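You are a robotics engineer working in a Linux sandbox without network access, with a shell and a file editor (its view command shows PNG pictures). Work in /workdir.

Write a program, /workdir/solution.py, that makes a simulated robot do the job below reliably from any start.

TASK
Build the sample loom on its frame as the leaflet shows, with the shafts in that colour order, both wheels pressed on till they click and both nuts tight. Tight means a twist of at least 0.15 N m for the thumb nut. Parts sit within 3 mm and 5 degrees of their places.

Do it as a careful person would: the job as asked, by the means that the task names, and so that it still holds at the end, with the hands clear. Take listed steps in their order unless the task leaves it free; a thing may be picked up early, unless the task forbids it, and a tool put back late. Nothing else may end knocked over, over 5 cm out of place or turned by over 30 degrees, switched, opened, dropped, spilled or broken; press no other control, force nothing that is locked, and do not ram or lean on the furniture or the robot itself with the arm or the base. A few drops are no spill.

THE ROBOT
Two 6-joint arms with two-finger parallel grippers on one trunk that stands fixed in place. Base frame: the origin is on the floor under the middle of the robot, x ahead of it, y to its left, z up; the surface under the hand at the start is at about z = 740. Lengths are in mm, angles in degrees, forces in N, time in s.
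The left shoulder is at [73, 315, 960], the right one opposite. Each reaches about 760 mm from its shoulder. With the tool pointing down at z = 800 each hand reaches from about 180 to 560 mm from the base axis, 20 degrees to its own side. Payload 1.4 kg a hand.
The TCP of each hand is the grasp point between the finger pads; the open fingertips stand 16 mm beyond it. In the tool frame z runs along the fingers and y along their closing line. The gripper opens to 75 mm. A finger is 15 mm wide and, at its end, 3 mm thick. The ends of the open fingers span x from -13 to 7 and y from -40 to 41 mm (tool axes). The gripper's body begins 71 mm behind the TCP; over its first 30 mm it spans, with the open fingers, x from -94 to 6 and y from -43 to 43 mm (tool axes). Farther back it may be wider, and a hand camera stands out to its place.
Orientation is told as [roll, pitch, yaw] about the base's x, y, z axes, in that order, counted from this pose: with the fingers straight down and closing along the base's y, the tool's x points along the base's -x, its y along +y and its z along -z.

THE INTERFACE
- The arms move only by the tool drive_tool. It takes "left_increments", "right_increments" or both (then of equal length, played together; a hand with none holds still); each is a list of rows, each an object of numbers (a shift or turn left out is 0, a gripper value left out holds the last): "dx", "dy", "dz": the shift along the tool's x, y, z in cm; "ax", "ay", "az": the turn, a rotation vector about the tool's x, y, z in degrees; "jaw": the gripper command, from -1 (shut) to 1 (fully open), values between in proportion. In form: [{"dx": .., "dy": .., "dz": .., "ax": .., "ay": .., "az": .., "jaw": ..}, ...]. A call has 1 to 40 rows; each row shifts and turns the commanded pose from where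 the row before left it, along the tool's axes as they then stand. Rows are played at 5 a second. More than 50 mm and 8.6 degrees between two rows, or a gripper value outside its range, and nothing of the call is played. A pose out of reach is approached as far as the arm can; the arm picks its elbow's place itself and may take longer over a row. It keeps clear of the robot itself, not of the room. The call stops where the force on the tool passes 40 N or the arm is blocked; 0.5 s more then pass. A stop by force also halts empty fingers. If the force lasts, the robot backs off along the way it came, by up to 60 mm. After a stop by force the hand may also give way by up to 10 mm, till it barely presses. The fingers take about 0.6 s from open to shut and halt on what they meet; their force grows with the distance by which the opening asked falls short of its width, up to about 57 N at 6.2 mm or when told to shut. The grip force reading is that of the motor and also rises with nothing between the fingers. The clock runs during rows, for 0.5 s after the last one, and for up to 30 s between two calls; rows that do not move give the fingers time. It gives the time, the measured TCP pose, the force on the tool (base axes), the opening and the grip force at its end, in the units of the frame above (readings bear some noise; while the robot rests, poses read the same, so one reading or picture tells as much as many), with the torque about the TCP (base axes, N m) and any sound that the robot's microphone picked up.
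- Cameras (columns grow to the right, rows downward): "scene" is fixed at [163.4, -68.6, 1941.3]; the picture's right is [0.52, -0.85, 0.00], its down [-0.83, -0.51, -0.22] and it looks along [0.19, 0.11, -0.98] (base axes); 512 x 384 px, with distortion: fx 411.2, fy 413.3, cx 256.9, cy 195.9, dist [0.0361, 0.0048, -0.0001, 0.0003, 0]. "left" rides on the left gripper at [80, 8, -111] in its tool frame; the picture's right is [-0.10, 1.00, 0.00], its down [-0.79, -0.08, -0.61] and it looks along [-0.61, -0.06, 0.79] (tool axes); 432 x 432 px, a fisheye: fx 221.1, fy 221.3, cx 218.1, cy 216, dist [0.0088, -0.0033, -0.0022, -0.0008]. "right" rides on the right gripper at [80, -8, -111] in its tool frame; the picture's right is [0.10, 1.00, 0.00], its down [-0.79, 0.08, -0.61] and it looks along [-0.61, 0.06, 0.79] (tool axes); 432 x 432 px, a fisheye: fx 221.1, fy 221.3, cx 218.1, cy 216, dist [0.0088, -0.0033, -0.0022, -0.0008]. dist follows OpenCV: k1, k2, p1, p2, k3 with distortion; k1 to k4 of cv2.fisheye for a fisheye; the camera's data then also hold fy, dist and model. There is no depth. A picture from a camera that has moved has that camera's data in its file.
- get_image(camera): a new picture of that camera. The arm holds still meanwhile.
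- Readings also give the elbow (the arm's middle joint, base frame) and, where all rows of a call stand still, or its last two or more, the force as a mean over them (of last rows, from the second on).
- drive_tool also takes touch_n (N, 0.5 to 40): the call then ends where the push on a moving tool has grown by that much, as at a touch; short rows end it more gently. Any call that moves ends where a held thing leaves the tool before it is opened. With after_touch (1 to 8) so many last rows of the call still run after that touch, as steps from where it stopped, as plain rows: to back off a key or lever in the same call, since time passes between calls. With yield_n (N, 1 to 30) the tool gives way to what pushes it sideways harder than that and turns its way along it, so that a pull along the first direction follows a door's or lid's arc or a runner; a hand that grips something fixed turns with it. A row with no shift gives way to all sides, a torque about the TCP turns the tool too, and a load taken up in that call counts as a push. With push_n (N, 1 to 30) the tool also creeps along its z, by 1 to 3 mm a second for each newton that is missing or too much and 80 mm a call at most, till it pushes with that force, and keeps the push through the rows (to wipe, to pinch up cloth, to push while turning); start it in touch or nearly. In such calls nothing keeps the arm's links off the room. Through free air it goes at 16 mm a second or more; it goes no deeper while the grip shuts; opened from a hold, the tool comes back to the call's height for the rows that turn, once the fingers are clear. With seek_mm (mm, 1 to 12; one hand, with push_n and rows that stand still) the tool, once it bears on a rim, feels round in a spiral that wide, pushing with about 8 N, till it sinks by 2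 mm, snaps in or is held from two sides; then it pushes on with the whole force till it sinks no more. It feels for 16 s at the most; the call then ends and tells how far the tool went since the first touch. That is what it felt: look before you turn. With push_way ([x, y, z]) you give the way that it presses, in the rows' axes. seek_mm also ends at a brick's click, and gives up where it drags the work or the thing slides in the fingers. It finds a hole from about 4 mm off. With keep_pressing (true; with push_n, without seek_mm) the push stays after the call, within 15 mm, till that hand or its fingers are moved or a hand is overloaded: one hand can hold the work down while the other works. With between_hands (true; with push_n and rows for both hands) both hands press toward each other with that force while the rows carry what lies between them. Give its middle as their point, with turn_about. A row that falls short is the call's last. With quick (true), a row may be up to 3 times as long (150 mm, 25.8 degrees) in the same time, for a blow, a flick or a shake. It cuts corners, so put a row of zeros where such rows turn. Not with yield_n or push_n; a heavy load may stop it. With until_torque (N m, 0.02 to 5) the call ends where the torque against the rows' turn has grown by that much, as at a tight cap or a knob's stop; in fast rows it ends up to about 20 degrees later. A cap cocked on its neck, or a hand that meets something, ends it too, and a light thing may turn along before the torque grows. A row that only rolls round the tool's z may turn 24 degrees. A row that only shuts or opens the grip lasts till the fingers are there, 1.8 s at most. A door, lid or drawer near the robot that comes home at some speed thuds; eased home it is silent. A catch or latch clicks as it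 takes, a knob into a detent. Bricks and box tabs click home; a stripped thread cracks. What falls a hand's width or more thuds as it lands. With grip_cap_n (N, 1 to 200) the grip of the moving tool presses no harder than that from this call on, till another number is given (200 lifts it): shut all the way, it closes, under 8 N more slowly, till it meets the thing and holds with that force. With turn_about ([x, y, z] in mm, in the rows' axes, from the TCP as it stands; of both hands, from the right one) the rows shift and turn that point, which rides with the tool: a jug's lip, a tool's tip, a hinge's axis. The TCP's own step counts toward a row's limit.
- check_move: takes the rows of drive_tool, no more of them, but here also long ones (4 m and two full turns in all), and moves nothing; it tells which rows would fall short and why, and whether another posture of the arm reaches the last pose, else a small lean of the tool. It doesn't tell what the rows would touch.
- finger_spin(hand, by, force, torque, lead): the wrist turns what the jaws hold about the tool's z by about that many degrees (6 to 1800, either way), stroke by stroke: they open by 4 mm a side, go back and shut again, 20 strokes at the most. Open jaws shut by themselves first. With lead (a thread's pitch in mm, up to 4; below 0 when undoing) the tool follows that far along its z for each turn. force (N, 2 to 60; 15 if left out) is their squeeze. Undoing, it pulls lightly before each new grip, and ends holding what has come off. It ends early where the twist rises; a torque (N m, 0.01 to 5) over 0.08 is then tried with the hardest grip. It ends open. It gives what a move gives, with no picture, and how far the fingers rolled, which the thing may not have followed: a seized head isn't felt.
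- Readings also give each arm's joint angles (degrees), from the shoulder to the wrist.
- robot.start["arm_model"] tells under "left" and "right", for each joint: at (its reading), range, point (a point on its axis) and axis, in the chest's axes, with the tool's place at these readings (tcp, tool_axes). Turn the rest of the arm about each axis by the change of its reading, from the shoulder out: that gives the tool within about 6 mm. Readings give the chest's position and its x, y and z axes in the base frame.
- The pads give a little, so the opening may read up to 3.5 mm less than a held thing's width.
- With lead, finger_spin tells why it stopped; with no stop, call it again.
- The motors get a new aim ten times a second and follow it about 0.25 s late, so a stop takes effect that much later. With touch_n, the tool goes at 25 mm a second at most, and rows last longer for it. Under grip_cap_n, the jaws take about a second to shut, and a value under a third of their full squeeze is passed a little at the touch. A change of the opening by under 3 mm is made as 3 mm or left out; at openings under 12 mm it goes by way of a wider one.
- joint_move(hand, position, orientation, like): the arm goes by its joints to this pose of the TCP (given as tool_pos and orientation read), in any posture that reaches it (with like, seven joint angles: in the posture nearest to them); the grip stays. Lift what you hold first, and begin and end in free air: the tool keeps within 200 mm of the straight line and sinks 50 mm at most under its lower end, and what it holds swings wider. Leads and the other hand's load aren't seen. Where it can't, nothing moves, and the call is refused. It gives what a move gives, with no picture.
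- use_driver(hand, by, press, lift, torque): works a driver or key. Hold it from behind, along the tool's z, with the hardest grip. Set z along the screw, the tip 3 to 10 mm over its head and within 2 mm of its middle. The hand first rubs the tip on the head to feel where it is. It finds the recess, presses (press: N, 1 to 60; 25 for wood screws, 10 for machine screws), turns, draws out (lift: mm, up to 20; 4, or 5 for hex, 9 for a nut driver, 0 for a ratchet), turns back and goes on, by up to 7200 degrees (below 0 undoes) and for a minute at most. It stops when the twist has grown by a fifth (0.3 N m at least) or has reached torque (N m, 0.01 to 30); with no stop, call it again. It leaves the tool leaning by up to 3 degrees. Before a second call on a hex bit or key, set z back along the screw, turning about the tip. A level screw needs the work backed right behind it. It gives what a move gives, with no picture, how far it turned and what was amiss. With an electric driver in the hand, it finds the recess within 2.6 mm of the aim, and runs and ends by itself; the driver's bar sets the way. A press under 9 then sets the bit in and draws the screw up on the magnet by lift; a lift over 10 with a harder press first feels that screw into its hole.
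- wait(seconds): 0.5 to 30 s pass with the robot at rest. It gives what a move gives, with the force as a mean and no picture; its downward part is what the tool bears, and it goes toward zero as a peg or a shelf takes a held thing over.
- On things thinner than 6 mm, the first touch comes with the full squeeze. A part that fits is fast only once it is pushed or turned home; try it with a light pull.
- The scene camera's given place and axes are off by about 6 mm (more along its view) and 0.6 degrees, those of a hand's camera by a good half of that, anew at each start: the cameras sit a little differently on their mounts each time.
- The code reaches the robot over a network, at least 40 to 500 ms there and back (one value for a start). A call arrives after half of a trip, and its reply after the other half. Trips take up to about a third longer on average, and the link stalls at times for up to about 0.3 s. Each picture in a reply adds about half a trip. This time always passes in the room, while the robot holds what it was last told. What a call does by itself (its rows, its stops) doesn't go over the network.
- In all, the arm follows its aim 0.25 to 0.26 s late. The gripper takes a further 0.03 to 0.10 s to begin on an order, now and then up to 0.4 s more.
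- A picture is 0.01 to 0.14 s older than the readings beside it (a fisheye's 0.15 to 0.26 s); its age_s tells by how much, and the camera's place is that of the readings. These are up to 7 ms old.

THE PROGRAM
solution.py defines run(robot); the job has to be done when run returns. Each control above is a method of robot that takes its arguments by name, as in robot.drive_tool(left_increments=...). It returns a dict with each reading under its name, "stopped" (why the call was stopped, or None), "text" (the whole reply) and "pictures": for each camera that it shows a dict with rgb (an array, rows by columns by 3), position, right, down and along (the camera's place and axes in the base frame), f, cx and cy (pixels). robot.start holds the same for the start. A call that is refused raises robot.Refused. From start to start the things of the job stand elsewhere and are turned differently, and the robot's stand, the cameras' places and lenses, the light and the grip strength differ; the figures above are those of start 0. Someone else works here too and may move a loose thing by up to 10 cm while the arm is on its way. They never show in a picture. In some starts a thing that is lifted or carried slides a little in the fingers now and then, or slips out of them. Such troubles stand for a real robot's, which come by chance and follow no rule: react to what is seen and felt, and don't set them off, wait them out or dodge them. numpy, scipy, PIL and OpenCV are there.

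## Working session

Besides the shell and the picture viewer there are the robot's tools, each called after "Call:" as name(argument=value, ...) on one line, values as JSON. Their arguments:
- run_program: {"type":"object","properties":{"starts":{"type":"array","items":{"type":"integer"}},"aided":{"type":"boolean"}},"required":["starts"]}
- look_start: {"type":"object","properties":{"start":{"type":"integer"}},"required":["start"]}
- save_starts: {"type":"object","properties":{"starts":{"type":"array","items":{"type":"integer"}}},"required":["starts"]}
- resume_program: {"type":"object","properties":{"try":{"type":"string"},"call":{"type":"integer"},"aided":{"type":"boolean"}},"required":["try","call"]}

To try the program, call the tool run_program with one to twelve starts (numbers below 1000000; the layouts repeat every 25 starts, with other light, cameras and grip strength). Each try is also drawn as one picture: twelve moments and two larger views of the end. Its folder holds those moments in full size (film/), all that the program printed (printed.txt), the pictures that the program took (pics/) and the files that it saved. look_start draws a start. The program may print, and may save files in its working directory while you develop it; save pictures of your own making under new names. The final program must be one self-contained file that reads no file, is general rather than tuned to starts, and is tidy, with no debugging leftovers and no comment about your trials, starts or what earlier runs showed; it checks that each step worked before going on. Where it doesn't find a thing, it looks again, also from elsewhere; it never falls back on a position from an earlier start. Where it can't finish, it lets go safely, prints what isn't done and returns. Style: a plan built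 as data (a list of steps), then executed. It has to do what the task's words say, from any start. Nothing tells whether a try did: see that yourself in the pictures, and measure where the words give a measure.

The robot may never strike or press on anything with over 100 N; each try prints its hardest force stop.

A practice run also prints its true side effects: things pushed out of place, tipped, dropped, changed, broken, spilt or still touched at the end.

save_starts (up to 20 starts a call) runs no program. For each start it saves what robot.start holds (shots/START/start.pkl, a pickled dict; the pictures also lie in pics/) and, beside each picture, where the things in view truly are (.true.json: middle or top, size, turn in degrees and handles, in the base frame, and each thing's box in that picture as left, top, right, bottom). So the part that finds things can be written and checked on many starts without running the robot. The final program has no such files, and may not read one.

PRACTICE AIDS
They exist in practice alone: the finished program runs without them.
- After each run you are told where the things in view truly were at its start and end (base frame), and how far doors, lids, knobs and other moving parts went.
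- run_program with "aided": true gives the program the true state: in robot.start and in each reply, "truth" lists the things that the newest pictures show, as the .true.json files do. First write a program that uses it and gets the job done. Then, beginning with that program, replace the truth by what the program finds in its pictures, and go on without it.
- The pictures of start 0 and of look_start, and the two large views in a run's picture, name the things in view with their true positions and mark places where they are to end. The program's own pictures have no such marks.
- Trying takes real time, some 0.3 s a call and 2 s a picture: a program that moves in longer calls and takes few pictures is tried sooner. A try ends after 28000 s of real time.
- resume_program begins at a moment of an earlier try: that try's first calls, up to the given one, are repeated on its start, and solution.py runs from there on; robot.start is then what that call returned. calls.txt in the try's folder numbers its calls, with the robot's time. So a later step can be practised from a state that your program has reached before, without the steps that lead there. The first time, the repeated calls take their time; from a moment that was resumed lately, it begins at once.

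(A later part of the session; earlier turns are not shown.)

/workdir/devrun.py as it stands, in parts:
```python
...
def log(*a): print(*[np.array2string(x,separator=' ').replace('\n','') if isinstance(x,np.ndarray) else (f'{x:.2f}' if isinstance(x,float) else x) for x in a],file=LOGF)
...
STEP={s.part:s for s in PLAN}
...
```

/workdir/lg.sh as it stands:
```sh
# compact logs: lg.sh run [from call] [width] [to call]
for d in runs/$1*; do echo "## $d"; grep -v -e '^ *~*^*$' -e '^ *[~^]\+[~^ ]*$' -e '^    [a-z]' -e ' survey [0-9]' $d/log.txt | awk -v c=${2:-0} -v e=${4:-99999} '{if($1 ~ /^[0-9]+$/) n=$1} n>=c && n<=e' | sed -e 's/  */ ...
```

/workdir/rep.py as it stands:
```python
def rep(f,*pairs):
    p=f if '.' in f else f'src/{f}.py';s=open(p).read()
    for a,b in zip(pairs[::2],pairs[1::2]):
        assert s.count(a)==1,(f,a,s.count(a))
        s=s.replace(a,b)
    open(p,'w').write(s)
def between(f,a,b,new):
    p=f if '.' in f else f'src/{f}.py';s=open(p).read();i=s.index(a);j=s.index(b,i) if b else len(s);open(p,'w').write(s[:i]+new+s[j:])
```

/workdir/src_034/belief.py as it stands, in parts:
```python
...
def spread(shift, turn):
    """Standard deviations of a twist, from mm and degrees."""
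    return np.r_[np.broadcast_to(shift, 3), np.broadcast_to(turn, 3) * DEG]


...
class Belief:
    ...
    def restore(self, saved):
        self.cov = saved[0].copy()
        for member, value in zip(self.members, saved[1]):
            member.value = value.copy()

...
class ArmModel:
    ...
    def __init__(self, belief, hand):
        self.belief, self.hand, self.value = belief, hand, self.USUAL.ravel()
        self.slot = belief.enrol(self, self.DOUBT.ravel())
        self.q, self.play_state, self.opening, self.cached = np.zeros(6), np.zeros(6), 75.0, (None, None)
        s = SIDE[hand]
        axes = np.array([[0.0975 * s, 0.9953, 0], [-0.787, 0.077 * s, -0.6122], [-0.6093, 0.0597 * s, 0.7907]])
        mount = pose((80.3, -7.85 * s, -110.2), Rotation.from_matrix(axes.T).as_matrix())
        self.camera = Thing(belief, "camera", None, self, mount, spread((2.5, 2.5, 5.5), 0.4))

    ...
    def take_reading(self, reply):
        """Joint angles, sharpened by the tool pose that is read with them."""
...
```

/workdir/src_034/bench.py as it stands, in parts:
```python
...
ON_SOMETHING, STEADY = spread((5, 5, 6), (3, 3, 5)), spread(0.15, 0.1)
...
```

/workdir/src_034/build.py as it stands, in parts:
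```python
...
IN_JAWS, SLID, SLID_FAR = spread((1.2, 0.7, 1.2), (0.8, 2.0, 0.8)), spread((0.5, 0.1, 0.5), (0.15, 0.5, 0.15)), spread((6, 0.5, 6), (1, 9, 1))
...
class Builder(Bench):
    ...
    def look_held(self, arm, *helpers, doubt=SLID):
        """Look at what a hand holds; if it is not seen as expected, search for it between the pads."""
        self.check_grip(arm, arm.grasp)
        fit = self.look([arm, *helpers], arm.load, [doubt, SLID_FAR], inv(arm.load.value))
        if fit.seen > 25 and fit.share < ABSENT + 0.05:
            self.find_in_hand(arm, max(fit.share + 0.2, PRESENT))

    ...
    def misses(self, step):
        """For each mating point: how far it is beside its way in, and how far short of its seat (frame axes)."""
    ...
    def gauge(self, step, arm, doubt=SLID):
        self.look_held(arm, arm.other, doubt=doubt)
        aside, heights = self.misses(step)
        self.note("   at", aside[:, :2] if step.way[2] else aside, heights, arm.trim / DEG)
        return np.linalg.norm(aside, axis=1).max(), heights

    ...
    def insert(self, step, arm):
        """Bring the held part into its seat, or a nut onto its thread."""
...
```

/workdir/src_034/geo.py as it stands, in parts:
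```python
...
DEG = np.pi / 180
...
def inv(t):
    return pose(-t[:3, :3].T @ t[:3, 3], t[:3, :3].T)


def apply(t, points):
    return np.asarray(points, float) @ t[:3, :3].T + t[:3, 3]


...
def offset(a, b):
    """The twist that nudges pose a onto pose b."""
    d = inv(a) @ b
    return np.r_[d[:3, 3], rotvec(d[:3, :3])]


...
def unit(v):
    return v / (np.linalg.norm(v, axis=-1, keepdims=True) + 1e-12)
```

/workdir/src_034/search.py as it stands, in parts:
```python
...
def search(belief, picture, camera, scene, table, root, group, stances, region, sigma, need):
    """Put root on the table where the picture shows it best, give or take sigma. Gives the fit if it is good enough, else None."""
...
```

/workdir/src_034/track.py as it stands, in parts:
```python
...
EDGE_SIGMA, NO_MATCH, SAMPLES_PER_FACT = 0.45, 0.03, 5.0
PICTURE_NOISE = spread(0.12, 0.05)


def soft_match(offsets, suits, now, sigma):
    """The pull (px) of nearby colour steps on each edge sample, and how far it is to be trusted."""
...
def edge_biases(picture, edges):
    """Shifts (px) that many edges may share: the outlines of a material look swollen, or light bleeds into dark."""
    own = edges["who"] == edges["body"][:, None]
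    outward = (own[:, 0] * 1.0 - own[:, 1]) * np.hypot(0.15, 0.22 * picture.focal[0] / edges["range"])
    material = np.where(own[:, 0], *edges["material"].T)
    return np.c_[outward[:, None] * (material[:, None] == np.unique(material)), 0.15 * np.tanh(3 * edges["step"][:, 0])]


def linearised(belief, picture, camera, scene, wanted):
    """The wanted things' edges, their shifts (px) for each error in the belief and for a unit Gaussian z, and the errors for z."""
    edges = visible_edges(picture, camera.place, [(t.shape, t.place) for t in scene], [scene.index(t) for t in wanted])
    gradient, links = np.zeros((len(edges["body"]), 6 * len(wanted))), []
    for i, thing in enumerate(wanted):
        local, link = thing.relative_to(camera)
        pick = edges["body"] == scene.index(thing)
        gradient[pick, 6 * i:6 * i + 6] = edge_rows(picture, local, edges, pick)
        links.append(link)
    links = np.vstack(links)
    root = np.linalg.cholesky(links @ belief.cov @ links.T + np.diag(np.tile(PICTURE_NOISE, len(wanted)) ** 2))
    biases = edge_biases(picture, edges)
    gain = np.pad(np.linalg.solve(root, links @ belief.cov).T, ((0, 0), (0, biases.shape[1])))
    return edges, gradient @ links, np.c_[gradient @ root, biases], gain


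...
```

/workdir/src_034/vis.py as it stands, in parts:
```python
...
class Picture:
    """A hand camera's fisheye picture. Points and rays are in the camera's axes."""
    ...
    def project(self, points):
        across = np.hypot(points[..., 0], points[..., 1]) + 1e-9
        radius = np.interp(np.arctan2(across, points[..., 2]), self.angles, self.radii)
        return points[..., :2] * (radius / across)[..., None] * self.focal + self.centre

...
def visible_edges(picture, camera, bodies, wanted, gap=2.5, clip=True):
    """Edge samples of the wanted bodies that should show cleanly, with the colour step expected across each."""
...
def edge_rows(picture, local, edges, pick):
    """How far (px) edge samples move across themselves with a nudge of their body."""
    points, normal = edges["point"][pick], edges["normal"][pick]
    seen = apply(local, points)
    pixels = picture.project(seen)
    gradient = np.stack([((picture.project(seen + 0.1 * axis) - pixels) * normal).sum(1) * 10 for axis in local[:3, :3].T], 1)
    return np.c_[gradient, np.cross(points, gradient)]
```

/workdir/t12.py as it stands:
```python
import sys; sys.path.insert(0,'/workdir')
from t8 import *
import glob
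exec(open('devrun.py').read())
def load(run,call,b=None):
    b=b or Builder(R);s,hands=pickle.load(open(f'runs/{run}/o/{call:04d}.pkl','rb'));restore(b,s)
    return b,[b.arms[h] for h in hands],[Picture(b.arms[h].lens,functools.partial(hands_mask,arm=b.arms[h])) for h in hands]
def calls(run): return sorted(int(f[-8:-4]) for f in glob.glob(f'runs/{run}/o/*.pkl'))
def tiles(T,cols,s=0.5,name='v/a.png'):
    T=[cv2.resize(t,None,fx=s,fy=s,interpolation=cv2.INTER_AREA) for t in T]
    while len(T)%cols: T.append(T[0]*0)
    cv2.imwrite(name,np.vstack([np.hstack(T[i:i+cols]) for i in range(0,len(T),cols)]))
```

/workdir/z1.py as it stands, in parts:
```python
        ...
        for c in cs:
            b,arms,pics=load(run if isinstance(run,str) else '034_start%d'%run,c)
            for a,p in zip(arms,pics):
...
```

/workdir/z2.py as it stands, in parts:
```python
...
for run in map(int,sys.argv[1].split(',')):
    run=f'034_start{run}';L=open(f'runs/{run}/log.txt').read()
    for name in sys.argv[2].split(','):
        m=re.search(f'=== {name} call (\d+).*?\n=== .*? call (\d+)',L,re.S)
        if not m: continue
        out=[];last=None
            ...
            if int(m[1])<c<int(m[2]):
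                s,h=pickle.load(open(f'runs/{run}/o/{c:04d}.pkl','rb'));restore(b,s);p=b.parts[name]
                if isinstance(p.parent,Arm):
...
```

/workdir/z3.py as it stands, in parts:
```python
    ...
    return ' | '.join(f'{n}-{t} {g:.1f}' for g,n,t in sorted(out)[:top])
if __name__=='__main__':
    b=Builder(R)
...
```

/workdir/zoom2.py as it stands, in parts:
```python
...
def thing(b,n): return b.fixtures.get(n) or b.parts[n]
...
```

```bash
cd /workdir; cat > rp.py <<'E'
import sys; sys.path.insert(0,'/workdir')
from t12 import *
import re
def span(run,name):
    L=open(f'runs/{run}/log.txt').read();m=re.search(f'=== {name} call (\d+).*?\n=== .*? call (\d+)',L,re.S)
    return (int(m[1]),int(m[2]),L) if m else (0,0,L)
def replay(run,name,lo=0,hi=99999,show=(),quiet=False,holds=1):
    """carry my own belief through the snapshots in which the part is held"""
    b=Builder(R);a0,a1,L=span(run,name);part=b.parts[name];step=STEP[name];held=None;out=[];T=[];notes=[]
    b.find_moved=lambda *a:None;b.note=lambda tag,*w:notes.append((tag,w))
    for c in calls(run):
        if not(max(a0,lo)<c<min(a1,hi)) or not re.search(f'\n *{c} +\d+s look',L): continue
        s,hands=pickle.load(open(f'runs/{run}/o/{c:04d}.pkl','rb'));M=b.belief.members;par=s['parents'][M.index(part)]
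        if par is None or not isinstance(M[par],Arm) or M[par].hand!=hands[0] or s['arms'][hands[0]]['load'] is None:
            if held is not None and not isinstance(M[par],Arm):
                holds-=1;held=None
                if not holds: break
            continue
        if held is not M[par]: restore(b,s);held=M[par]
        else:
            for h,a in b.arms.items():
                d=s['arms'][h];a.take_reading(d['reply']);a.play_state=d['play_state'];a.lens=d['lens'];a.q=d['q']
        arms=[b.arms[h] for h in hands];pics={a:Picture(a.lens,functools.partial(hands_mask,arm=a)) for a in arms}
        b.snap=lambda *A:[pics[a] for a in A];notes.clear()
        ent=re.search(f'\n *{c} +\d+s +at .*',L);gauge=ent or re.search(f'\n *{c+2} +\d+s +at .*',L)
        before=L[:re.search(f'\n *{c} +\d+s look',L).start()].split('\n')[-1]
        b.look_held(*arms,doubt=STEADY if gauge and not re.search('worked|glided',before) else SLID)
        sh=[n[1][2] for n in notes if n[0]=='look'][0];aside,h=b.misses(step)
        d=offset(inv(held.grasp.tool),part.value);d=np.r_[inv(held.grasp.tool)[:3,:3]@d[:3],inv(held.grasp.tool)[:3,:3]@d[3:]/DEG]
        mid=part.shape.bounds.mean(0);dm=apply(part.value,mid)-apply(inv(held.grasp.tool),mid)
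        line=f'  {c} n{len(arms)} sh {sh[0]:.2f}/{sh[2]:.0f}{"W" if sh[3] else ""}{" F" if any(n[0]=="in hand?" for n in notes) else ""} d {dm} r {d[3:]}'
        if gauge: line+=f' at {aside[:,:2].ravel() if step.way[2] else aside.ravel()} {h} | was {re.sub(" +"," ",gauge[0].split("at")[1].rsplit("[",1)[0])} {"WORKED" if re.search("worked|glided",before) else ""}'
        out.append(line)
        if c in show:
            for a in arms:
                p=pics[a];q=p.project(apply(inv(a.camera.place)@part.place,mid)[None])[0];s_=8;im=cv2.resize(np.ascontiguousarray(p.rgb[:,:,::-1]),None,fx=s_,fy=s_,interpolation=cv2.INTER_CUBIC)
                e=visible_edges(p,a.camera.place,[(t.shape,t.place) for t in b.scene],[b.scene.index(part)])
                for x,y in ((e['pixel']+0.5)*s_-0.5).round().astype(int): cv2.circle(im,(x,y),1,(0,255,0),-1)
                T.append(cv2.getRectSubPix(im,(480,480),tuple((q+0.5)*s_))[::-1,::-1])
    if not quiet: print(run,name);print('\n'.join(l for l in out))
    return T,out
if __name__=='__main__':
    T=[]
    for a in eval(sys.argv[1]): T+=replay('034_start%d'%a[0],*a[1:])[0]
    if T: tiles(T,4,0.6)
E
cat > /tmp/e.py <<'E'
from rep import *
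rep('track','''        gradient[pick, 6 * i:6 * i + 6] = edge_rows(picture, local, edges, pick)
''','''        rows = edge_rows(picture, local, edges, pick)
        if thing.kind == "nut":
            rows = blind_to_range(rows, local, thing.shape.bounds.mean(0))
        gradient[pick, 6 * i:6 * i + 6] = rows
''','''def linearised(''','''def blind_to_range(rows, local, middle):
    """Edge rows for a thing so small that how large it looks tells nothing reliable about how far its middle is."""
    sight = unit(middle - inv(local)[:3, 3])
    return rows - np.outer(rows[:, :3] @ sight, np.r_[sight, np.cross(middle, sight)])


def linearised(''')
E
export OMP_NUM_THREADS=1 OPENBLAS_NUM_THREADS=1
python3 rp.py "[(60,'left nut'),(66,'left nut'),(67,'left nut')]" > /tmp/old.txt 2>&1; PYTHONPATH=. python3 /tmp/e.py; python3 rp.py "[(60,'left nut'),(66,'left nut'),(67,'left nut')]" > /tmp/new.txt 2>&1; cat /tmp/old.txt /tmp/new.txt
```

```text
/workdir/rp.py:5: SyntaxWarning: invalid escape sequence '\d'
  L=open(f'runs/{run}/log.txt').read();m=re.search(f'=== {name} call (\d+).*?\n=== .*? call (\d+)',L,re.S)
/workdir/rp.py:12: SyntaxWarning: invalid escape sequence '\d'
  if not(max(a0,lo)<c<min(a1,hi)) or not re.search(f'\n *{c} +\d+s look',L): continue
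/workdir/rp.py:25: SyntaxWarning: invalid escape sequence '\d'
  ent=re.search(f'\n *{c} +\d+s +at .*',L);gauge=ent or re.search(f'\n *{c+2} +\d+s +at .*',L)
/workdir/rp.py:25: SyntaxWarning: invalid escape sequence '\d'
  ent=re.search(f'\n *{c} +\d+s +at .*',L);gauge=ent or re.search(f'\n *{c+2} +\d+s +at .*',L)
/workdir/rp.py:26: SyntaxWarning: invalid escape sequence '\d'
  before=L[:re.search(f'\n *{c} +\d+s look',L).start()].split('\n')[-1]
034_start60 left nut
  967 n1 sh 0.78/26W d [-0.4  0.1 -0.7] r [ 0.2 23.2 -0.2]
  974 n1 sh 0.65/29W d [-2.9 -0.   2.1] r [-0.  22.7  0. ]
  980 n2 sh 0.45/55W d [-3.4 -0.1  3. ] r [-0.1 23.1  0. ] at [ 1.3 -0.6] [18.4] | was  [[ 1.3 -0.6]] [18.5]  
  984 n2 sh 0.49/49W d [-2.6 -0.   1.8] r [-0.3 23.3  0.2] at [-1.1 -0.4] [20.7] | was  [[ 1.7 -1.3]] [20.5]  
  988 n2 sh 0.61/50W d [-2.  -0.1  1. ] r [-0.5 23.5  0.4] at [-4.4  0.9] [18.7] | was  [[ 1.5 -1.1]] [17.4]  
  999 n2 sh 0.69/51W d [-2.   0.1  1.7] r [-0.7 27.5  0.5] at [-7.   2.6] [7.1] | was  [[1.2 0.2]] [6.5]  WORKED
034_start66 left nut
  1020 n1 sh 0.49/18W d [-1.9 -0.2 -0.3] r [ 0.  -2.5  0. ]
  1026 n1 sh 0.60/34W d [-4.3 -0.1  5.6] r [ 0.  -4.4 -0. ]
  1032 n2 sh 0.42/52W F d [-5.4 -0.1  5.3] r [ 0.   2.9 -0. ] at [-0.1 -0. ] [18.4] | was  [[ 4.5 -0.2]] [17.3]  
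  1038 n2 sh 0.72/45W d [-3.1  0.   1.3] r [-0.   0.8 -0.1] at [-8.8 -0.4] [20.2] | was  [[-0.7 -0.5]] [18.7]  
  1043 n2 sh 0.63/35W d [-2.9  0.   1.2] r [-0.1  0.9  0. ] at [-8.9 -1.9] [7.7] | was  [[-8.5 -2.1]] [7.4]  WORKED
034_start67 left nut
  1118 n1 sh 0.78/25W d [-5.4 -0.3  2.4] r [-0.  -1.1  0.2]
  1125 n1 sh 0.79/30 d [-5.6 -0.4  2.8] r [-0.1 -0.4  0.3]
  1131 n2 sh 0.59/31W d [-5.9 -0.4  3.3] r [-0.1 -0.2  0.3] at [ 1.2 -0.4] [17.1] | was  [[ 1.2 -0.4]] [17.1]  
  1135 n2 sh 0.77/29W d [-5.6 -0.5  2.9] r [-0.2 -0.1  0.5] at [-0.2 -0.5] [19.] | was  [[-0.2 -0.5]] [19.]  
  1155 n2 sh 0.64/43W d [-6.3 -0.6  3.8] r [-0.2 -0.   0.6] at [2.4 0. ] [17.9] | was  [[2.4 0.1]] [17.9]  WORKED
  1159 n2 sh 0.59/46W d [-6.2 -0.6  3.7] r [-0.3 -0.   0.7] at [0.7 1.2] [18.6] | was  [[0.7 1.2]] [18.7]  
  1163 n2 sh 0.66/43W d [-6.2 -0.6  3.7] r [-0.3  0.   0.7] at [ 0.9 -0. ] [19.5] | was  [[ 0.9 -0. ]] [19.5]  
  1176 n2 sh 0.78/30W d [-5.9 -0.7  3.3] r [-0.2 -0.   0.7] at [-3.1  2.5] [6.7] | was  [[-3.4 2.6]] [6.8]  WORKED
/workdir/rp.py:5: SyntaxWarning: invalid escape sequence '\d'
  L=open(f'runs/{run}/log.txt').read();m=re.search(f'=== {name} call (\d+).*?\n=== .*? call (\d+)',L,re.S)
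/workdir/rp.py:12: SyntaxWarning: invalid escape sequence '\d'
  if not(max(a0,lo)<c<min(a1,hi)) or not re.search(f'\n *{c} +\d+s look',L): continue
/workdir/rp.py:25: SyntaxWarning: invalid escape sequence '\d'
  ent=re.search(f'\n *{c} +\d+s +at .*',L);gauge=ent or re.search(f'\n *{c+2} +\d+s +at .*',L)
/workdir/rp.py:25: SyntaxWarning: invalid escape sequence '\d'
  ent=re.search(f'\n *{c} +\d+s +at .*',L);gauge=ent or re.search(f'\n *{c+2} +\d+s +at .*',L)
/workdir/rp.py:26: SyntaxWarning: invalid escape sequence '\d'
  before=L[:re.search(f'\n *{c} +\d+s look',L).start()].split('\n')[-1]
034_start60 left nut
  967 n1 sh 0.44/36W d [2.6 0.2 2. ] r [-0.1  2.1  0. ]
  974 n1 sh 0.43/34W d [-1.6  0.3 -2.8] r [ 0.3  8.8 -0.3]
  980 n2 sh 0.37/43W F d [-1.5  0.4 -2.6] r [ 0.2 10.6 -0.2] at [-2.4  0.8] [20.6] | was  [[ 1.3 -0.6]] [18.5]  
  984 n2 sh 0.48/33W d [-1.4  0.3 -3.5] r [ 0.3  8.4 -0.3] at [-3.8  0.6] [23.3] | was  [[ 1.7 -1.3]] [20.5]  
  988 n2 sh 0.38/36W F d [-0.3  0.4 -4.9] r [ 0.2  8.6 -0.2] at [-7.8  2.2] [21.3] | was  [[ 1.5 -1.1]] [17.4]  
  999 n2 sh 0.69/26W d [ 0.5  0.5 -5.2] r [ 0.1 15.5 -0.2] at [-12.1   4.2] [9.2] | was  [[1.2 0.2]] [6.5]  WORKED
034_start66 left nut
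  1020 n1 sh 0.49/18W d [-1.8 -0.2 -0.5] r [ 0.  -2.4  0. ]
  1026 n1 sh 0.62/34W d [-1.1  0.1 -0.1] r [ 0.1 -1.5 -0.2]
  1032 n2 sh 0.73/34W d [-2.7  0.1  0.6] r [ 0.3  1.4 -0.4] at [-5.1  0.1] [19.6] | was  [[ 4.5 -0.2]] [17.3]  
  1038 n2 sh 0.66/41W d [-2.9  0.2  0.8] r [ 0.6  1.  -0.9] at [-9.3 -0.4] [20.4] | was  [[-0.7 -0.5]] [18.7]  
  1043 n2 sh 0.57/34W d [-2.9  0.2  1.1] r [ 0.5  1.  -0.8] at [-9.  -1.9] [7.8] | was  [[-8.5 -2.1]] [7.4]  WORKED
034_start67 left nut
  1118 n1 sh 0.67/28W d [-2.8 -0.5 -1.2] r [ 0.1 -0.8  0.1]
  1125 n1 sh 0.74/31W d [-2.8 -0.3 -1.2] r [ 0.1 -0.4  0. ]
  1131 n2 sh 0.71/25W d [-2.8 -0.2 -1.2] r [ 0.  -0.3  0. ] at [-4.2 -0.2] [18.1] | was  [[ 1.2 -0.4]] [17.1]  
  1135 n2 sh 0.70/24W d [-2.8 -0.2 -1.2] r [-0.  -0.3  0.1] at [-5.1 -0.3] [20.] | was  [[-0.2 -0.5]] [19.]  
  1155 n2 sh 0.69/22W d [-2.8 -0.2 -1.2] r [-0.1 -0.2  0.1] at [-3.6  0.3] [19.1] | was  [[2.4 0.1]] [17.9]  WORKED
  1159 n2 sh 0.72/24W d [-2.8 -0.2 -1.2] r [-0.1 -0.2  0.2] at [-5.1  1.5] [19.8] | was  [[0.7 1.2]] [18.7]  
  1163 n2 sh 0.75/28W d [-2.8 -0.2 -1.2] r [-0.1 -0.1  0.2] at [-4.9  0.3] [20.6] | was  [[ 0.9 -0. ]] [19.5]  
  1176 n2 sh 0.77/28 d [-2.8 -0.2 -1.2] r [-0.2 -0.1  0.2] at [-8.4  2.9] [7.8] | was  [[-3.4 2.6]] [6.8]  WORKED
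```

```bash
cd /workdir; sed -i "s/f'\\\\n \*{c/rf'\\\\n *{c/g; s/re.search(f'===/re.search(rf'===/" rp.py; cp src_034/track.py src/track.py
cat > /tmp/e.py <<'E'
from rep import *
rep('track','''    gradient, links = np.zeros((len(edges["body"]), 6 * len(wanted))), []
''','''    gradient, links, biases = np.zeros((len(edges["body"]), 6 * len(wanted))), [], edge_biases(picture, edges)
''','''        links.append(link)
''','''        links.append(link)
        if thing.kind == "nut":
            biases = np.c_[biases, gradient[:, 6 * i:6 * i + 3] @ (inv(local)[:3, 3] - thing.shape.bounds.mean(0)) * NUT_SIZE_DOUBT]
''','''    biases = edge_biases(picture, edges)
''','','''PICTURE_NOISE = spread(0.12, 0.05)
''','''PICTURE_NOISE = spread(0.12, 0.05)
# A nut is so small and shiny that its size in a picture says little about how far away it is.
NUT_SIZE_DOUBT = 0.08
''')
E
export OMP_NUM_THREADS=1 OPENBLAS_NUM_THREADS=1
PYTHONPATH=. python3 /tmp/e.py; python3 rp.py "[(60,'left nut',0,9999,(967,974,980,999)),(66,'left nut',0,9999,(1020,1026,1032)),(67,'left nut',0,9999,(1118,1125,1131))]" 2>&1
```

```text
034_start60 left nut
  967 n1 sh 0.42/29W F d [ 0.7 -0.  -0.5] r [ 0. 36.  0.]
  974 n1 sh 0.41/16W d [0.1 0.1 0.7] r [-0.  38.1 -0. ]
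  980 n2 sh 0.73/44W d [-1.2  0.1  0.9] r [-0.4 29.1  0.3] at [-2.5  0.7] [18.1] | was  [[ 1.3 -0.6]] [18.5]  
  984 n2 sh 0.66/45W d [-1.1  0.   0.7] r [-0.8 28.7  0.9] at [-3.5  0.5] [20.3] | was  [[ 1.7 -1.3]] [20.5]  
  988 n2 sh 0.76/42 d [-1.1  0.   0.6] r [-0.9 28.3  1. ] at [-5.9  1.5] [18.3] | was  [[ 1.5 -1.1]] [17.4]  
  999 n2 sh 0.70/39W d [-1.3  0.   0.7] r [-0.8 28.   0.9] at [-8.2  3. ] [7.1] | was  [[1.2 0.2]] [6.5]  WORKED
034_start66 left nut
  1020 n1 sh 0.49/18W d [-1.6 -0.1 -0.2] r [-0.1 -2.2  0.1]
  1026 n1 sh 0.57/33W d [-1.6  0.  -0.1] r [-0.2 -1.6  0.3]
  1032 n2 sh 0.64/50W d [-2.5  0.   1.2] r [-0.3 -1.5  0.4] at [-4.5  0.1] [19.] | was  [[ 4.5 -0.2]] [17.3]  
  1038 n2 sh 0.66/52W d [-2.8  0.   1.7] r [-0.4 -1.4  0.5] at [-8.3 -0.3] [19.7] | was  [[-0.7 -0.5]] [18.7]  
  1043 n2 sh 0.73/49W d [-2.8 -0.   1.9] r [-0.4 -1.4  0.5] at [-8.1 -1.8] [7.2] | was  [[-8.5 -2.1]] [7.4]  WORKED
034_start67 left nut
  1118 n1 sh 0.69/26W d [-2.9 -0.4 -1.2] r [ 0.  -0.7  0.1]
  1125 n1 sh 0.76/31 d [-2.9 -0.2 -1.1] r [-0.1 -0.3  0.1]
  1131 n2 sh 0.78/23 d [-2.9 -0.2 -1.1] r [-0.1 -0.1  0.2] at [-4.  -0.1] [18.2] | was  [[ 1.2 -0.4]] [17.1]  
  1135 n2 sh 0.78/25 d [-3.  -0.2 -1. ] r [-0.2 -0.1  0.3] at [-4.8 -0.2] [20.] | was  [[-0.2 -0.5]] [19.]  
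  1155 n2 sh 0.76/23 d [-3.  -0.2 -1. ] r [-0.2  0.   0.3] at [-3.3  0.4] [19.1] | was  [[2.4 0.1]] [17.9]  WORKED
  1159 n2 sh 0.78/26 d [-3.1 -0.2 -0.9] r [-0.3  0.   0.4] at [-4.8  1.5] [19.8] | was  [[0.7 1.2]] [18.7]  
  1163 n2 sh 0.81/28 d [-3.1 -0.2 -0.8] r [-0.3  0.1  0.4] at [-4.5  0.3] [20.6] | was  [[ 0.9 -0. ]] [19.5]  
  1176 n2 sh 0.79/28 d [-3.2 -0.2 -0.8] r [-0.3  0.1  0.4] at [-7.9  2.9] [7.7] | was  [[-3.4 2.6]] [6.8]  WORKED
```

View /workdir/v/a.png

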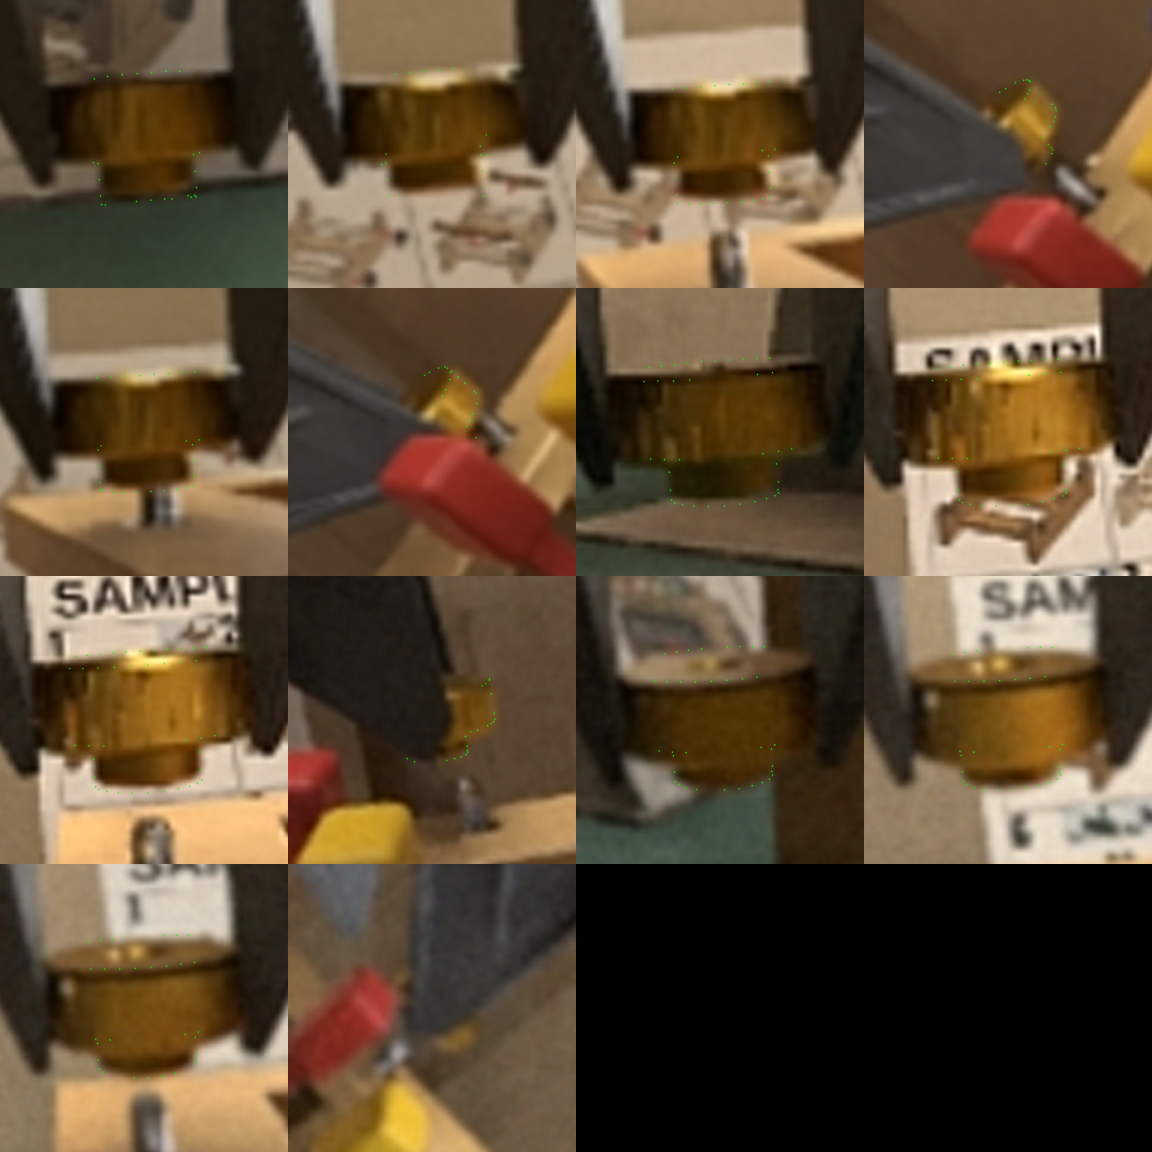

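```bash
cd /workdir; export OMP_NUM_THREADS=1 OPENBLAS_NUM_THREADS=1
(python3 rp.py "[(s,'right nut') for s in (52,56,58,60,64,66,67,73)]" > /tmp/a.txt 2>&1 & python3 rp.py "[(s,'left nut') for s in (52,56,58,64,73)]" > /tmp/b.txt 2>&1; wait); cat /tmp/a.txt /tmp/b.txt | grep -e start -e " at " | cut -c1-140; for s in 52 56 58 60 64 66 67 73; do awk '/===/{if(n)printf "%s:%d ",p,n; p=$2 $3;n=0} /entered/{n++} END{print ""}' runs/034_start$s/log.txt | tr ' ' '\n' | grep -v ':1$' | tr '\n' ' '; echo; done
```

```text
034_start52 right nut
034_start56 right nut
  906 n2 sh 0.69/52W d [-2.2 -0.4  1.5] r [-0.2 -2.3  0.5] at [ 1.5 -0.8] [16.9] | was  [[ 1.4 -0.8]] [16.8]  
  910 n2 sh 0.75/50 d [-2.  -0.5  1.3] r [-0.4 -2.   0.7] at [ 0.1 -1.1] [19.1] | was  [[-0. -1.1]] [19.]  
  914 n2 sh 0.74/50W d [-1.9 -0.5  1.2] r [-0.5 -1.9  0.9] at [ 0.6 -0.5] [19.5] | was  [[ 0.5 -0.5]] [19.5]  
  919 n2 sh 0.76/51 d [-1.9 -0.6  1.2] r [-0.5 -2.   1. ] at [ 0.5 -0.8] [6.4] | was  [[ 0.5 -0.9]] [6.3]  WORKED
034_start58 right nut
  944 n2 sh 0.58/50W d [-0.1 -0.3  1. ] r [ 0.  -1.4  0. ] at [1.4 1.8] [20.7] | was  [[2.1 0.9]] [20.6]  
  948 n2 sh 0.58/48W d [-0.  -0.3  1. ] r [ 0.  -1.4  0.1] at [0.8 1.6] [20.] | was  [[1.4 0.8]] [20.]  
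  952 n2 sh 0.52/52W d [-0.1 -0.3  0.9] r [ 0.1 -1.5 -0. ] at [-0.4  2. ] [17.1] | was  [[0.3 1.1]] [17.]  
  957 n2 sh 0.62/42W d [-0.4 -0.3  1.4] r [ 0.1 -1.5 -0.1] at [-0.5 -0.1] [6.9] | was  [[-0.1 -0.6]] [6.8]  WORKED
034_start60 right nut
  829 n2 sh 0.71/42W d [-2.  -0.2 -0.8] r [-0.1 -0.7  0.1] at [2.1 0.8] [19.9] | was  [[2.9 0.5]] [19.8]  
  833 n2 sh 0.71/36W d [-2.1 -0.1 -0.8] r [-0.  -0.6  0.1] at [0.9 0.3] [17.9] | was  [[1.4 0.1]] [17.8]  
  837 n2 sh 0.74/33W d [-2.1 -0.1 -0.9] r [ 0.  -0.6 -0. ] at [-0.2  1.7] [18.1] | was  [[0.3 1.5]] [17.9]  
  842 n2 sh 0.67/35W d [-1.9 -0.1 -0.8] r [ 0.  -0.8 -0. ] at [0.1 0.4] [6.3] | was  [[0.5 0.2]] [6.2]  WORKED
034_start64 right nut
  887 n2 sh 0.65/29W d [-1.6 -0.2 -1.2] r [ 0.3  1.  -0.3] at [-0.4  1.7] [17.1] | was  [[-0.4 2.1]] [17.1]  
  891 n2 sh 0.47/30W d [-1.5 -0.1 -1.3] r [ 0.3  1.  -0.4] at [-0.  -0.4] [17.6] | was  [[0.1 0.2]] [17.6]  
  896 n2 sh 0.66/28W d [-1.7 -0.  -1.5] r [ 0.3  1.5 -0.4] at [ 0.2 -0.4] [6.4] | was  [[ 0.3 -0.7]] [6.4]  WORKED
034_start66 right nut
  860 n2 sh 0.74/42W d [-1.5 -0.1 -1.6] r [ 0.2  1.6 -0.1] at [-0.1 -0.9] [17.9] | was  [[ 0.2 -0.5]] [17.7]  
  865 n2 sh 0.64/50W d [-2.  -0.2 -1.6] r [ 0.3  1.7 -0.1] at [0.5 0.2] [6.7] | was  [[0.4 0. ]] [6.4]  WORKED
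034_start67 right nut
034_start73 right nut
034_start52 left nut
  1195 n2 sh 0.75/28W d [-0.1  0.1  0.9] r [ 0.   0.6 -0.1] at [1.1 1.5] [17.8] | was  [[2.6 1.5]] [17.4]  
  1199 n2 sh 0.54/41W d [-0.1  0.1  1. ] r [ 0.   0.6 -0.1] at [-0.9 -0.6] [18.6] | was  [[ 0.8 -0.7]] [18.2]  
  1203 n2 sh 0.79/42W d [-2.1 -0.1  4.3] r [ 0.2  1.4 -0.1] at [ 2.7 -0.7] [20.1] | was  [[ 1.9 -0.6]] [20.3]  
  1208 n2 sh 0.73/35W d [-2.5 -0.3  4.8] r [0.1 2.2 0.1] at [ 0.3 -0.4] [6.6] | was  [[-0.3 -0.3]] [6.7]  WORKED
034_start56 left nut
  1060 n2 sh 0.71/36W d [-1.8 -0.5 -0.6] r [ 0.4  1.6 -0.2] at [-0.4 -0.8] [20.9] | was  [[ 1.1 -0.7]] [20.1]  
  1064 n2 sh 0.63/35W d [-1.9 -0.5 -0.5] r [ 0.3  1.5 -0.1] at [-1.1 -0. ] [17.] | was  [[0.1 0.1]] [16.3]  
  1069 n2 sh 0.69/35W d [-2.  -0.6 -0.5] r [ 0.4  2.  -0.1] at [ 0.2 -0.5] [7.] | was  [[ 1.7 -0.5]] [6.3]  WORKED
034_start58 left nut
  1098 n2 sh 0.77/54 d [-1.9 -0.4 -1.3] r [-0.   0.6  0.1] at [1.3 0.7] [18.5] | was  [[1.4 0.6]] [18.3]  
  1102 n2 sh 0.76/51 d [-1.8 -0.4 -1.5] r [-0.   0.6  0.1] at [-0.7  0. ] [18.1] | was  [[-0.4 0. ]] [17.9]  
  1107 n2 sh 0.75/53W d [-1.7 -0.3 -1.5] r [-0.1  1.1  0.2] at [ 0.2 -0.4] [6.8] | was  [[ 0.8 -0.4]] [6.6]  WORKED
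034_start64 left nut
  1060 n2 sh 0.67/35W d [-2.7  0.2  0.1] r [ 0.1  0.4 -0.2] at [ 1.4 -0.9] [17.8] | was  [[ 2.1 -0.9]] [17.6]  
  1064 n2 sh 0.63/40W d [-2.8  0.1  0.1] r [ 0.1  0.4 -0.1] at [-0.4 -0.6] [19.3] | was  [[ 0.4 -0.6]] [19.]  
  1069 n2 sh 0.61/40W d [-3.   0.1  0.5] r [-0.1  0.8  0. ] at [-0.5 -0.3] [6.9] | was  [[-0.4 -0.3]] [6.8]  WORKED
034_start73 left nut
backbeam:2  
frontwheel:3 backbeam:2  
backwheel:3  
leftnut:11  
 
leftnut:17  
leftnut:9  
 
```

```bash
cd /workdir; export OMP_NUM_THREADS=1 OPENBLAS_NUM_THREADS=1; sh lg.sh 034_start71 490 150 640 | grep -v ">> jump"; python3 rp.py "[(71,'left post',0,9999,(),False,2)]"; grep -n "===" runs/034_start71/log.txt | cut -c1-50
```

```text
## runs/034_start71
 490 1009s look post 1 share 0.68 seen 82 WIDE
 493 1014s look post 1 share 0.67 seen 75 WIDE
 494 1019s closing [-0.7 -1.7 0 0.2 -0.1 0.1] [-0.1 0.1 -0.2 0.2 -0.3 -0 ]
 498 1024s look post 1 share 0.67 seen 48 WIDE
 498 1024s chain left c=0.0 p=[1 0 128] z=[0.7 -0 -0.7] y=[0 1 -0] |
 506 1037s look post 1 share 0.70 seen 53 WIDE
 512 1049s look post 2 share 0.55 seen 125 WIDE
 512 1049s at [[-0.4 0.1] [-0.4 0.3]] [27.9 28.1]
 513 1054s entered [[0.2 -0 0 ] [0.2 -0.1 0 ]] [16.4 16.5]
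 514 1056s glided [[4.4 -0.1 0 ] [4.4 -0.2 0 ]] [13.9 15 ]
 515 1062s worked 3.00 [[3 0.3 0 ] [3 0.4 0 ]] [15 15.5]
 516 1068s worked 4.00 [[2.7 0.3 0 ] [2.7 0.5 0 ]] [15 15.4]
 519 1069s look post 2 share 0.55 seen 121 WIDE
 519 1069s at [[-0.3 -0.1] [-0.3 0.2]] [16.6 15.9]
 525 1078s look post 2 share 0.56 seen 126 WIDE
 525 1078s at [[-0.7 -0.2] [-0.7 -0.2]] [28.1 28 ]
 526 1083s entered [[-1.1 -0.6 0 ] [-1.1 -0.6 0 ]] [16.3 16.3]
 527 1085s glided [[5.9 1.1 0 ] [5.9 1.1 0 ]] [14 15.4]
 528 1091s worked 3.00 [[4.2 1.1 0 ] [4.2 1.4 0 ]] [15.4 16.2]
 529 1096s worked 4.00 [[2.6 0.7 0 ] [2.6 0.9 0 ]] [15.1 15.7]
 532 1098s look post 2 share 0.54 seen 121 WIDE
 532 1098s at [[-0.2 -0.1] [-0.2 0.3]] [16.1 15.6]
 534 1102s TROUBLE it would not go in
 537 1105s look post 1 share 0.68 seen 54 WIDE
 537 1105s chain left c=0.0 p=[3 0 129] z=[0.7 -0 -0.7] y=[0 1 -0] |
 542 1113s look post 1 share 0.76 seen 48 WIDE
 549 1125s look post 2 share 0.65 seen 139 WIDE
 549 1125s at [[-0.6 0 ] [-0.6 0.2]] [27.4 27.6]
 550 1130s entered [[-1.1 -0.4 0 ] [-1.1 -0.8 0 ]] [20.5 20.7]
 551 1136s worked 2.00 [[-0.3 1.4 0 ] [-0.3 1.4 0 ]] [20 19.9]
 554 1143s entered [[0.3 0.3 0 ] [0.3 0.2 0 ]] [20.8 21 ]
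 555 1149s worked 2.50 [[-0.1 1 0 ] [-0.1 0.9 0 ]] [20.3 20.3]
 558 1156s entered [[-0.2 0.7 0 ] [-0.2 0.7 0 ]] [20.9 21.2]
 559 1162s worked 3.00 [[-0.8 1.3 0 ] [-0.8 1.4 0 ]] [20.2 20.2]
 562 1168s entered [[-0.1 0.7 0 ] [-0.1 0.5 0 ]] [21.1 21.2]
 563 1174s worked 3.50 [[-1.2 1.2 0 ] [-1.2 1.3 0 ]] [20.2 20.2]
 569 1182s look post 2 share 0.65 seen 150 WIDE
 569 1182s at [[-0.5 0.7] [-0.5 0.6]] [30 29.9]
 570 1187s entered [[-0.5 0.3 0 ] [-0.5 0.4 0 ]] [20.3 20.5]
 571 1193s worked 2.00 [[-0.8 1.2 0 ] [-0.8 1.2 0 ]] [20 20.2]
 574 1200s entered [[0.1 -0.1 0 ] [0.1 0 0 ]] [20.6 21 ]
 575 1205s worked 2.50 [[-0.4 1.1 0 ] [-0.4 1.1 0 ]] [20.3 20.4]
 578 1212s entered [[0 0.1 0 ] [0 0.1 0 ]] [20.7 20.9]
 579 1218s worked 3.00 [[-0.4 1.1 0 ] [-0.4 1.4 0 ]] [20 20.2]
 582 1225s entered [[0.6 -0.2 0 ] [0.6 0.1 0 ]] [20.8 21.1]
 583 1231s worked 3.50 [[-0.6 1.3 0 ] [-0.6 1.5 0 ]] [20.2 20.4]
 585 1234s TROUBLE it would not go in
 588 1236s look post 1 share 0.69 seen 47 WIDE
 588 1236s chain left c=0.0 p=[3 0 123] z=[0.7 -0 -0.7] y=[0 1 -0] | right c=1.4 p=[33 0 92] z=[-1 0 -0] y=[0 1 0] | left c=2.2 p=[-5 0 131] z=[0.8 0 
 >> stopped drive_tool stopped in row 15 (left hand): the held thing left the tool; the commanded pose is now the measured one
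 590 1245s TROUBLE it slipped out of the left hand
 597 1260s moved? frame 0.52
 597 1260s moved? tray 0.31
 597 1260s found post 0.50 [513.5 -118.6 986.9] [5.9 -46.2 -61.7]
 601 1290s moved? frame 0.68
 601 1290s found post 0.32 [513.6 -118.6 986.7] [5.9 -46.2 -61.7]
 604 1308s found post 0.34 [513.6 -118.6 986.6] [5.9 -46.2 -61.7]
 608 1335s TROUBLE something held up the right arm
 611 1346s TROUBLE something held up the left arm
 616 1354s found post 0.29 [513.7 -118.6 986.6] [5.9 -46.2 -61.7]
 621 1367s found post 0.26 [513.7 -118.6 986.5] [5.9 -46.2 -61.7]
 624 1378s moved? tray 0.29
 624 1378s found post 0.37 [513.7 -118.6 986.6] [5.9 -46.2 -61.7]
 630 1402s found post 0.43 [513.7 -118.5 986.8] [5.9 -46.2 -61.7]
 635 1444s found post 0.19 [513.7 -118.5 986.9] [5.9 -46.2 -61.7]
034_start71 left post
  498 n1 sh 0.67/49W d [ 4.3  0.4 -2.8] r [-0.6  2.4  0.2]
  506 n1 sh 0.71/54W d [ 4.   0.3 -2.7] r [-0.6  1.7  0.2]
  512 n2 sh 0.55/126W d [ 4.3  0.4 -2.8] r [-0.6  1.1 -0. ] at [-0.4  0.2 -0.4  0.3] [27.9 28.1] | was  [[-0.4 0.1] [-0.4 0.3]] [27.9 28.1]  
  519 n2 sh 0.56/121W d [ 5.6  0.4 -4.2] r [-0.7  2.6 -0.1] at [-0.4 -0.1 -0.4  0.2] [16.7 16. ] | was  [[-0.3 -0.1] [-0.3 0.2]] [16.6 15.9]  WORKED
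  525 n2 sh 0.55/127W d [ 5.5  0.3 -4.3] r [-0.7  2.6 -0.1] at [-0.6 -0.2 -0.6 -0.2] [28.3 28.2] | was  [[-0.7 -0.2] [-0.7 -0.2]] [28.1 28. ]  
  532 n2 sh 0.54/122W d [ 6.4  0.3 -5.3] r [-0.7  4.1 -0.2] at [-0.2 -0.1 -0.2  0.2] [16.6 16. ] | was  [[-0.2 -0.1] [-0.2 0.3]] [16.1 15.6]  WORKED
  537 n1 sh 0.71/56W d [ 5.8  0.3 -6.2] r [-0.6  4.3 -0.1]
  542 n1 sh 0.77/48W d [ 2.6  0.2 -8.3] r [-0.6  4.6 -0.1]
  549 n2 sh 0.64/139W d [ 3.1  0.3 -8.8] r [-0.7  4.1 -0.3] at [-0.7 -0.  -0.7  0.1] [27.6 27.7] | was  [[-0.6 0. ] [-0.6 0.2]] [27.4 27.6]  
  569 n2 sh 0.66/150W d [ 3.   0.2 -8.5] r [-0.6  4.  -0.3] at [-0.3  0.6 -0.3  0.5] [29.9 29.9] | was  [[-0.5 0.7] [-0.5 0.6]] [30. 29.9]  WORKED
  588 n1 sh 0.69/48W d [ 3.1  0.1 -8.6] r [-0.6  4.3 -0.4]
19:=== front roller call 53 t 127 real 263 cpu 36 
43:=== back roller call 101 t 211 real 448 cpu 40 
64:=== front wheel call 150 t 304 real 629 cpu 45 
105:=== back wheel call 239 t 514 real 1019 cpu 85
142:=== back beam call 315 t 666 real 1297 cpu 94 
197:=== front beam call 443 t 916 real 1780 cpu 11
215:=== left post call 484 t 994 real 1908 cpu 118
321:=== end call 722 t 2046 real 3902 cpu 639 joi 
```

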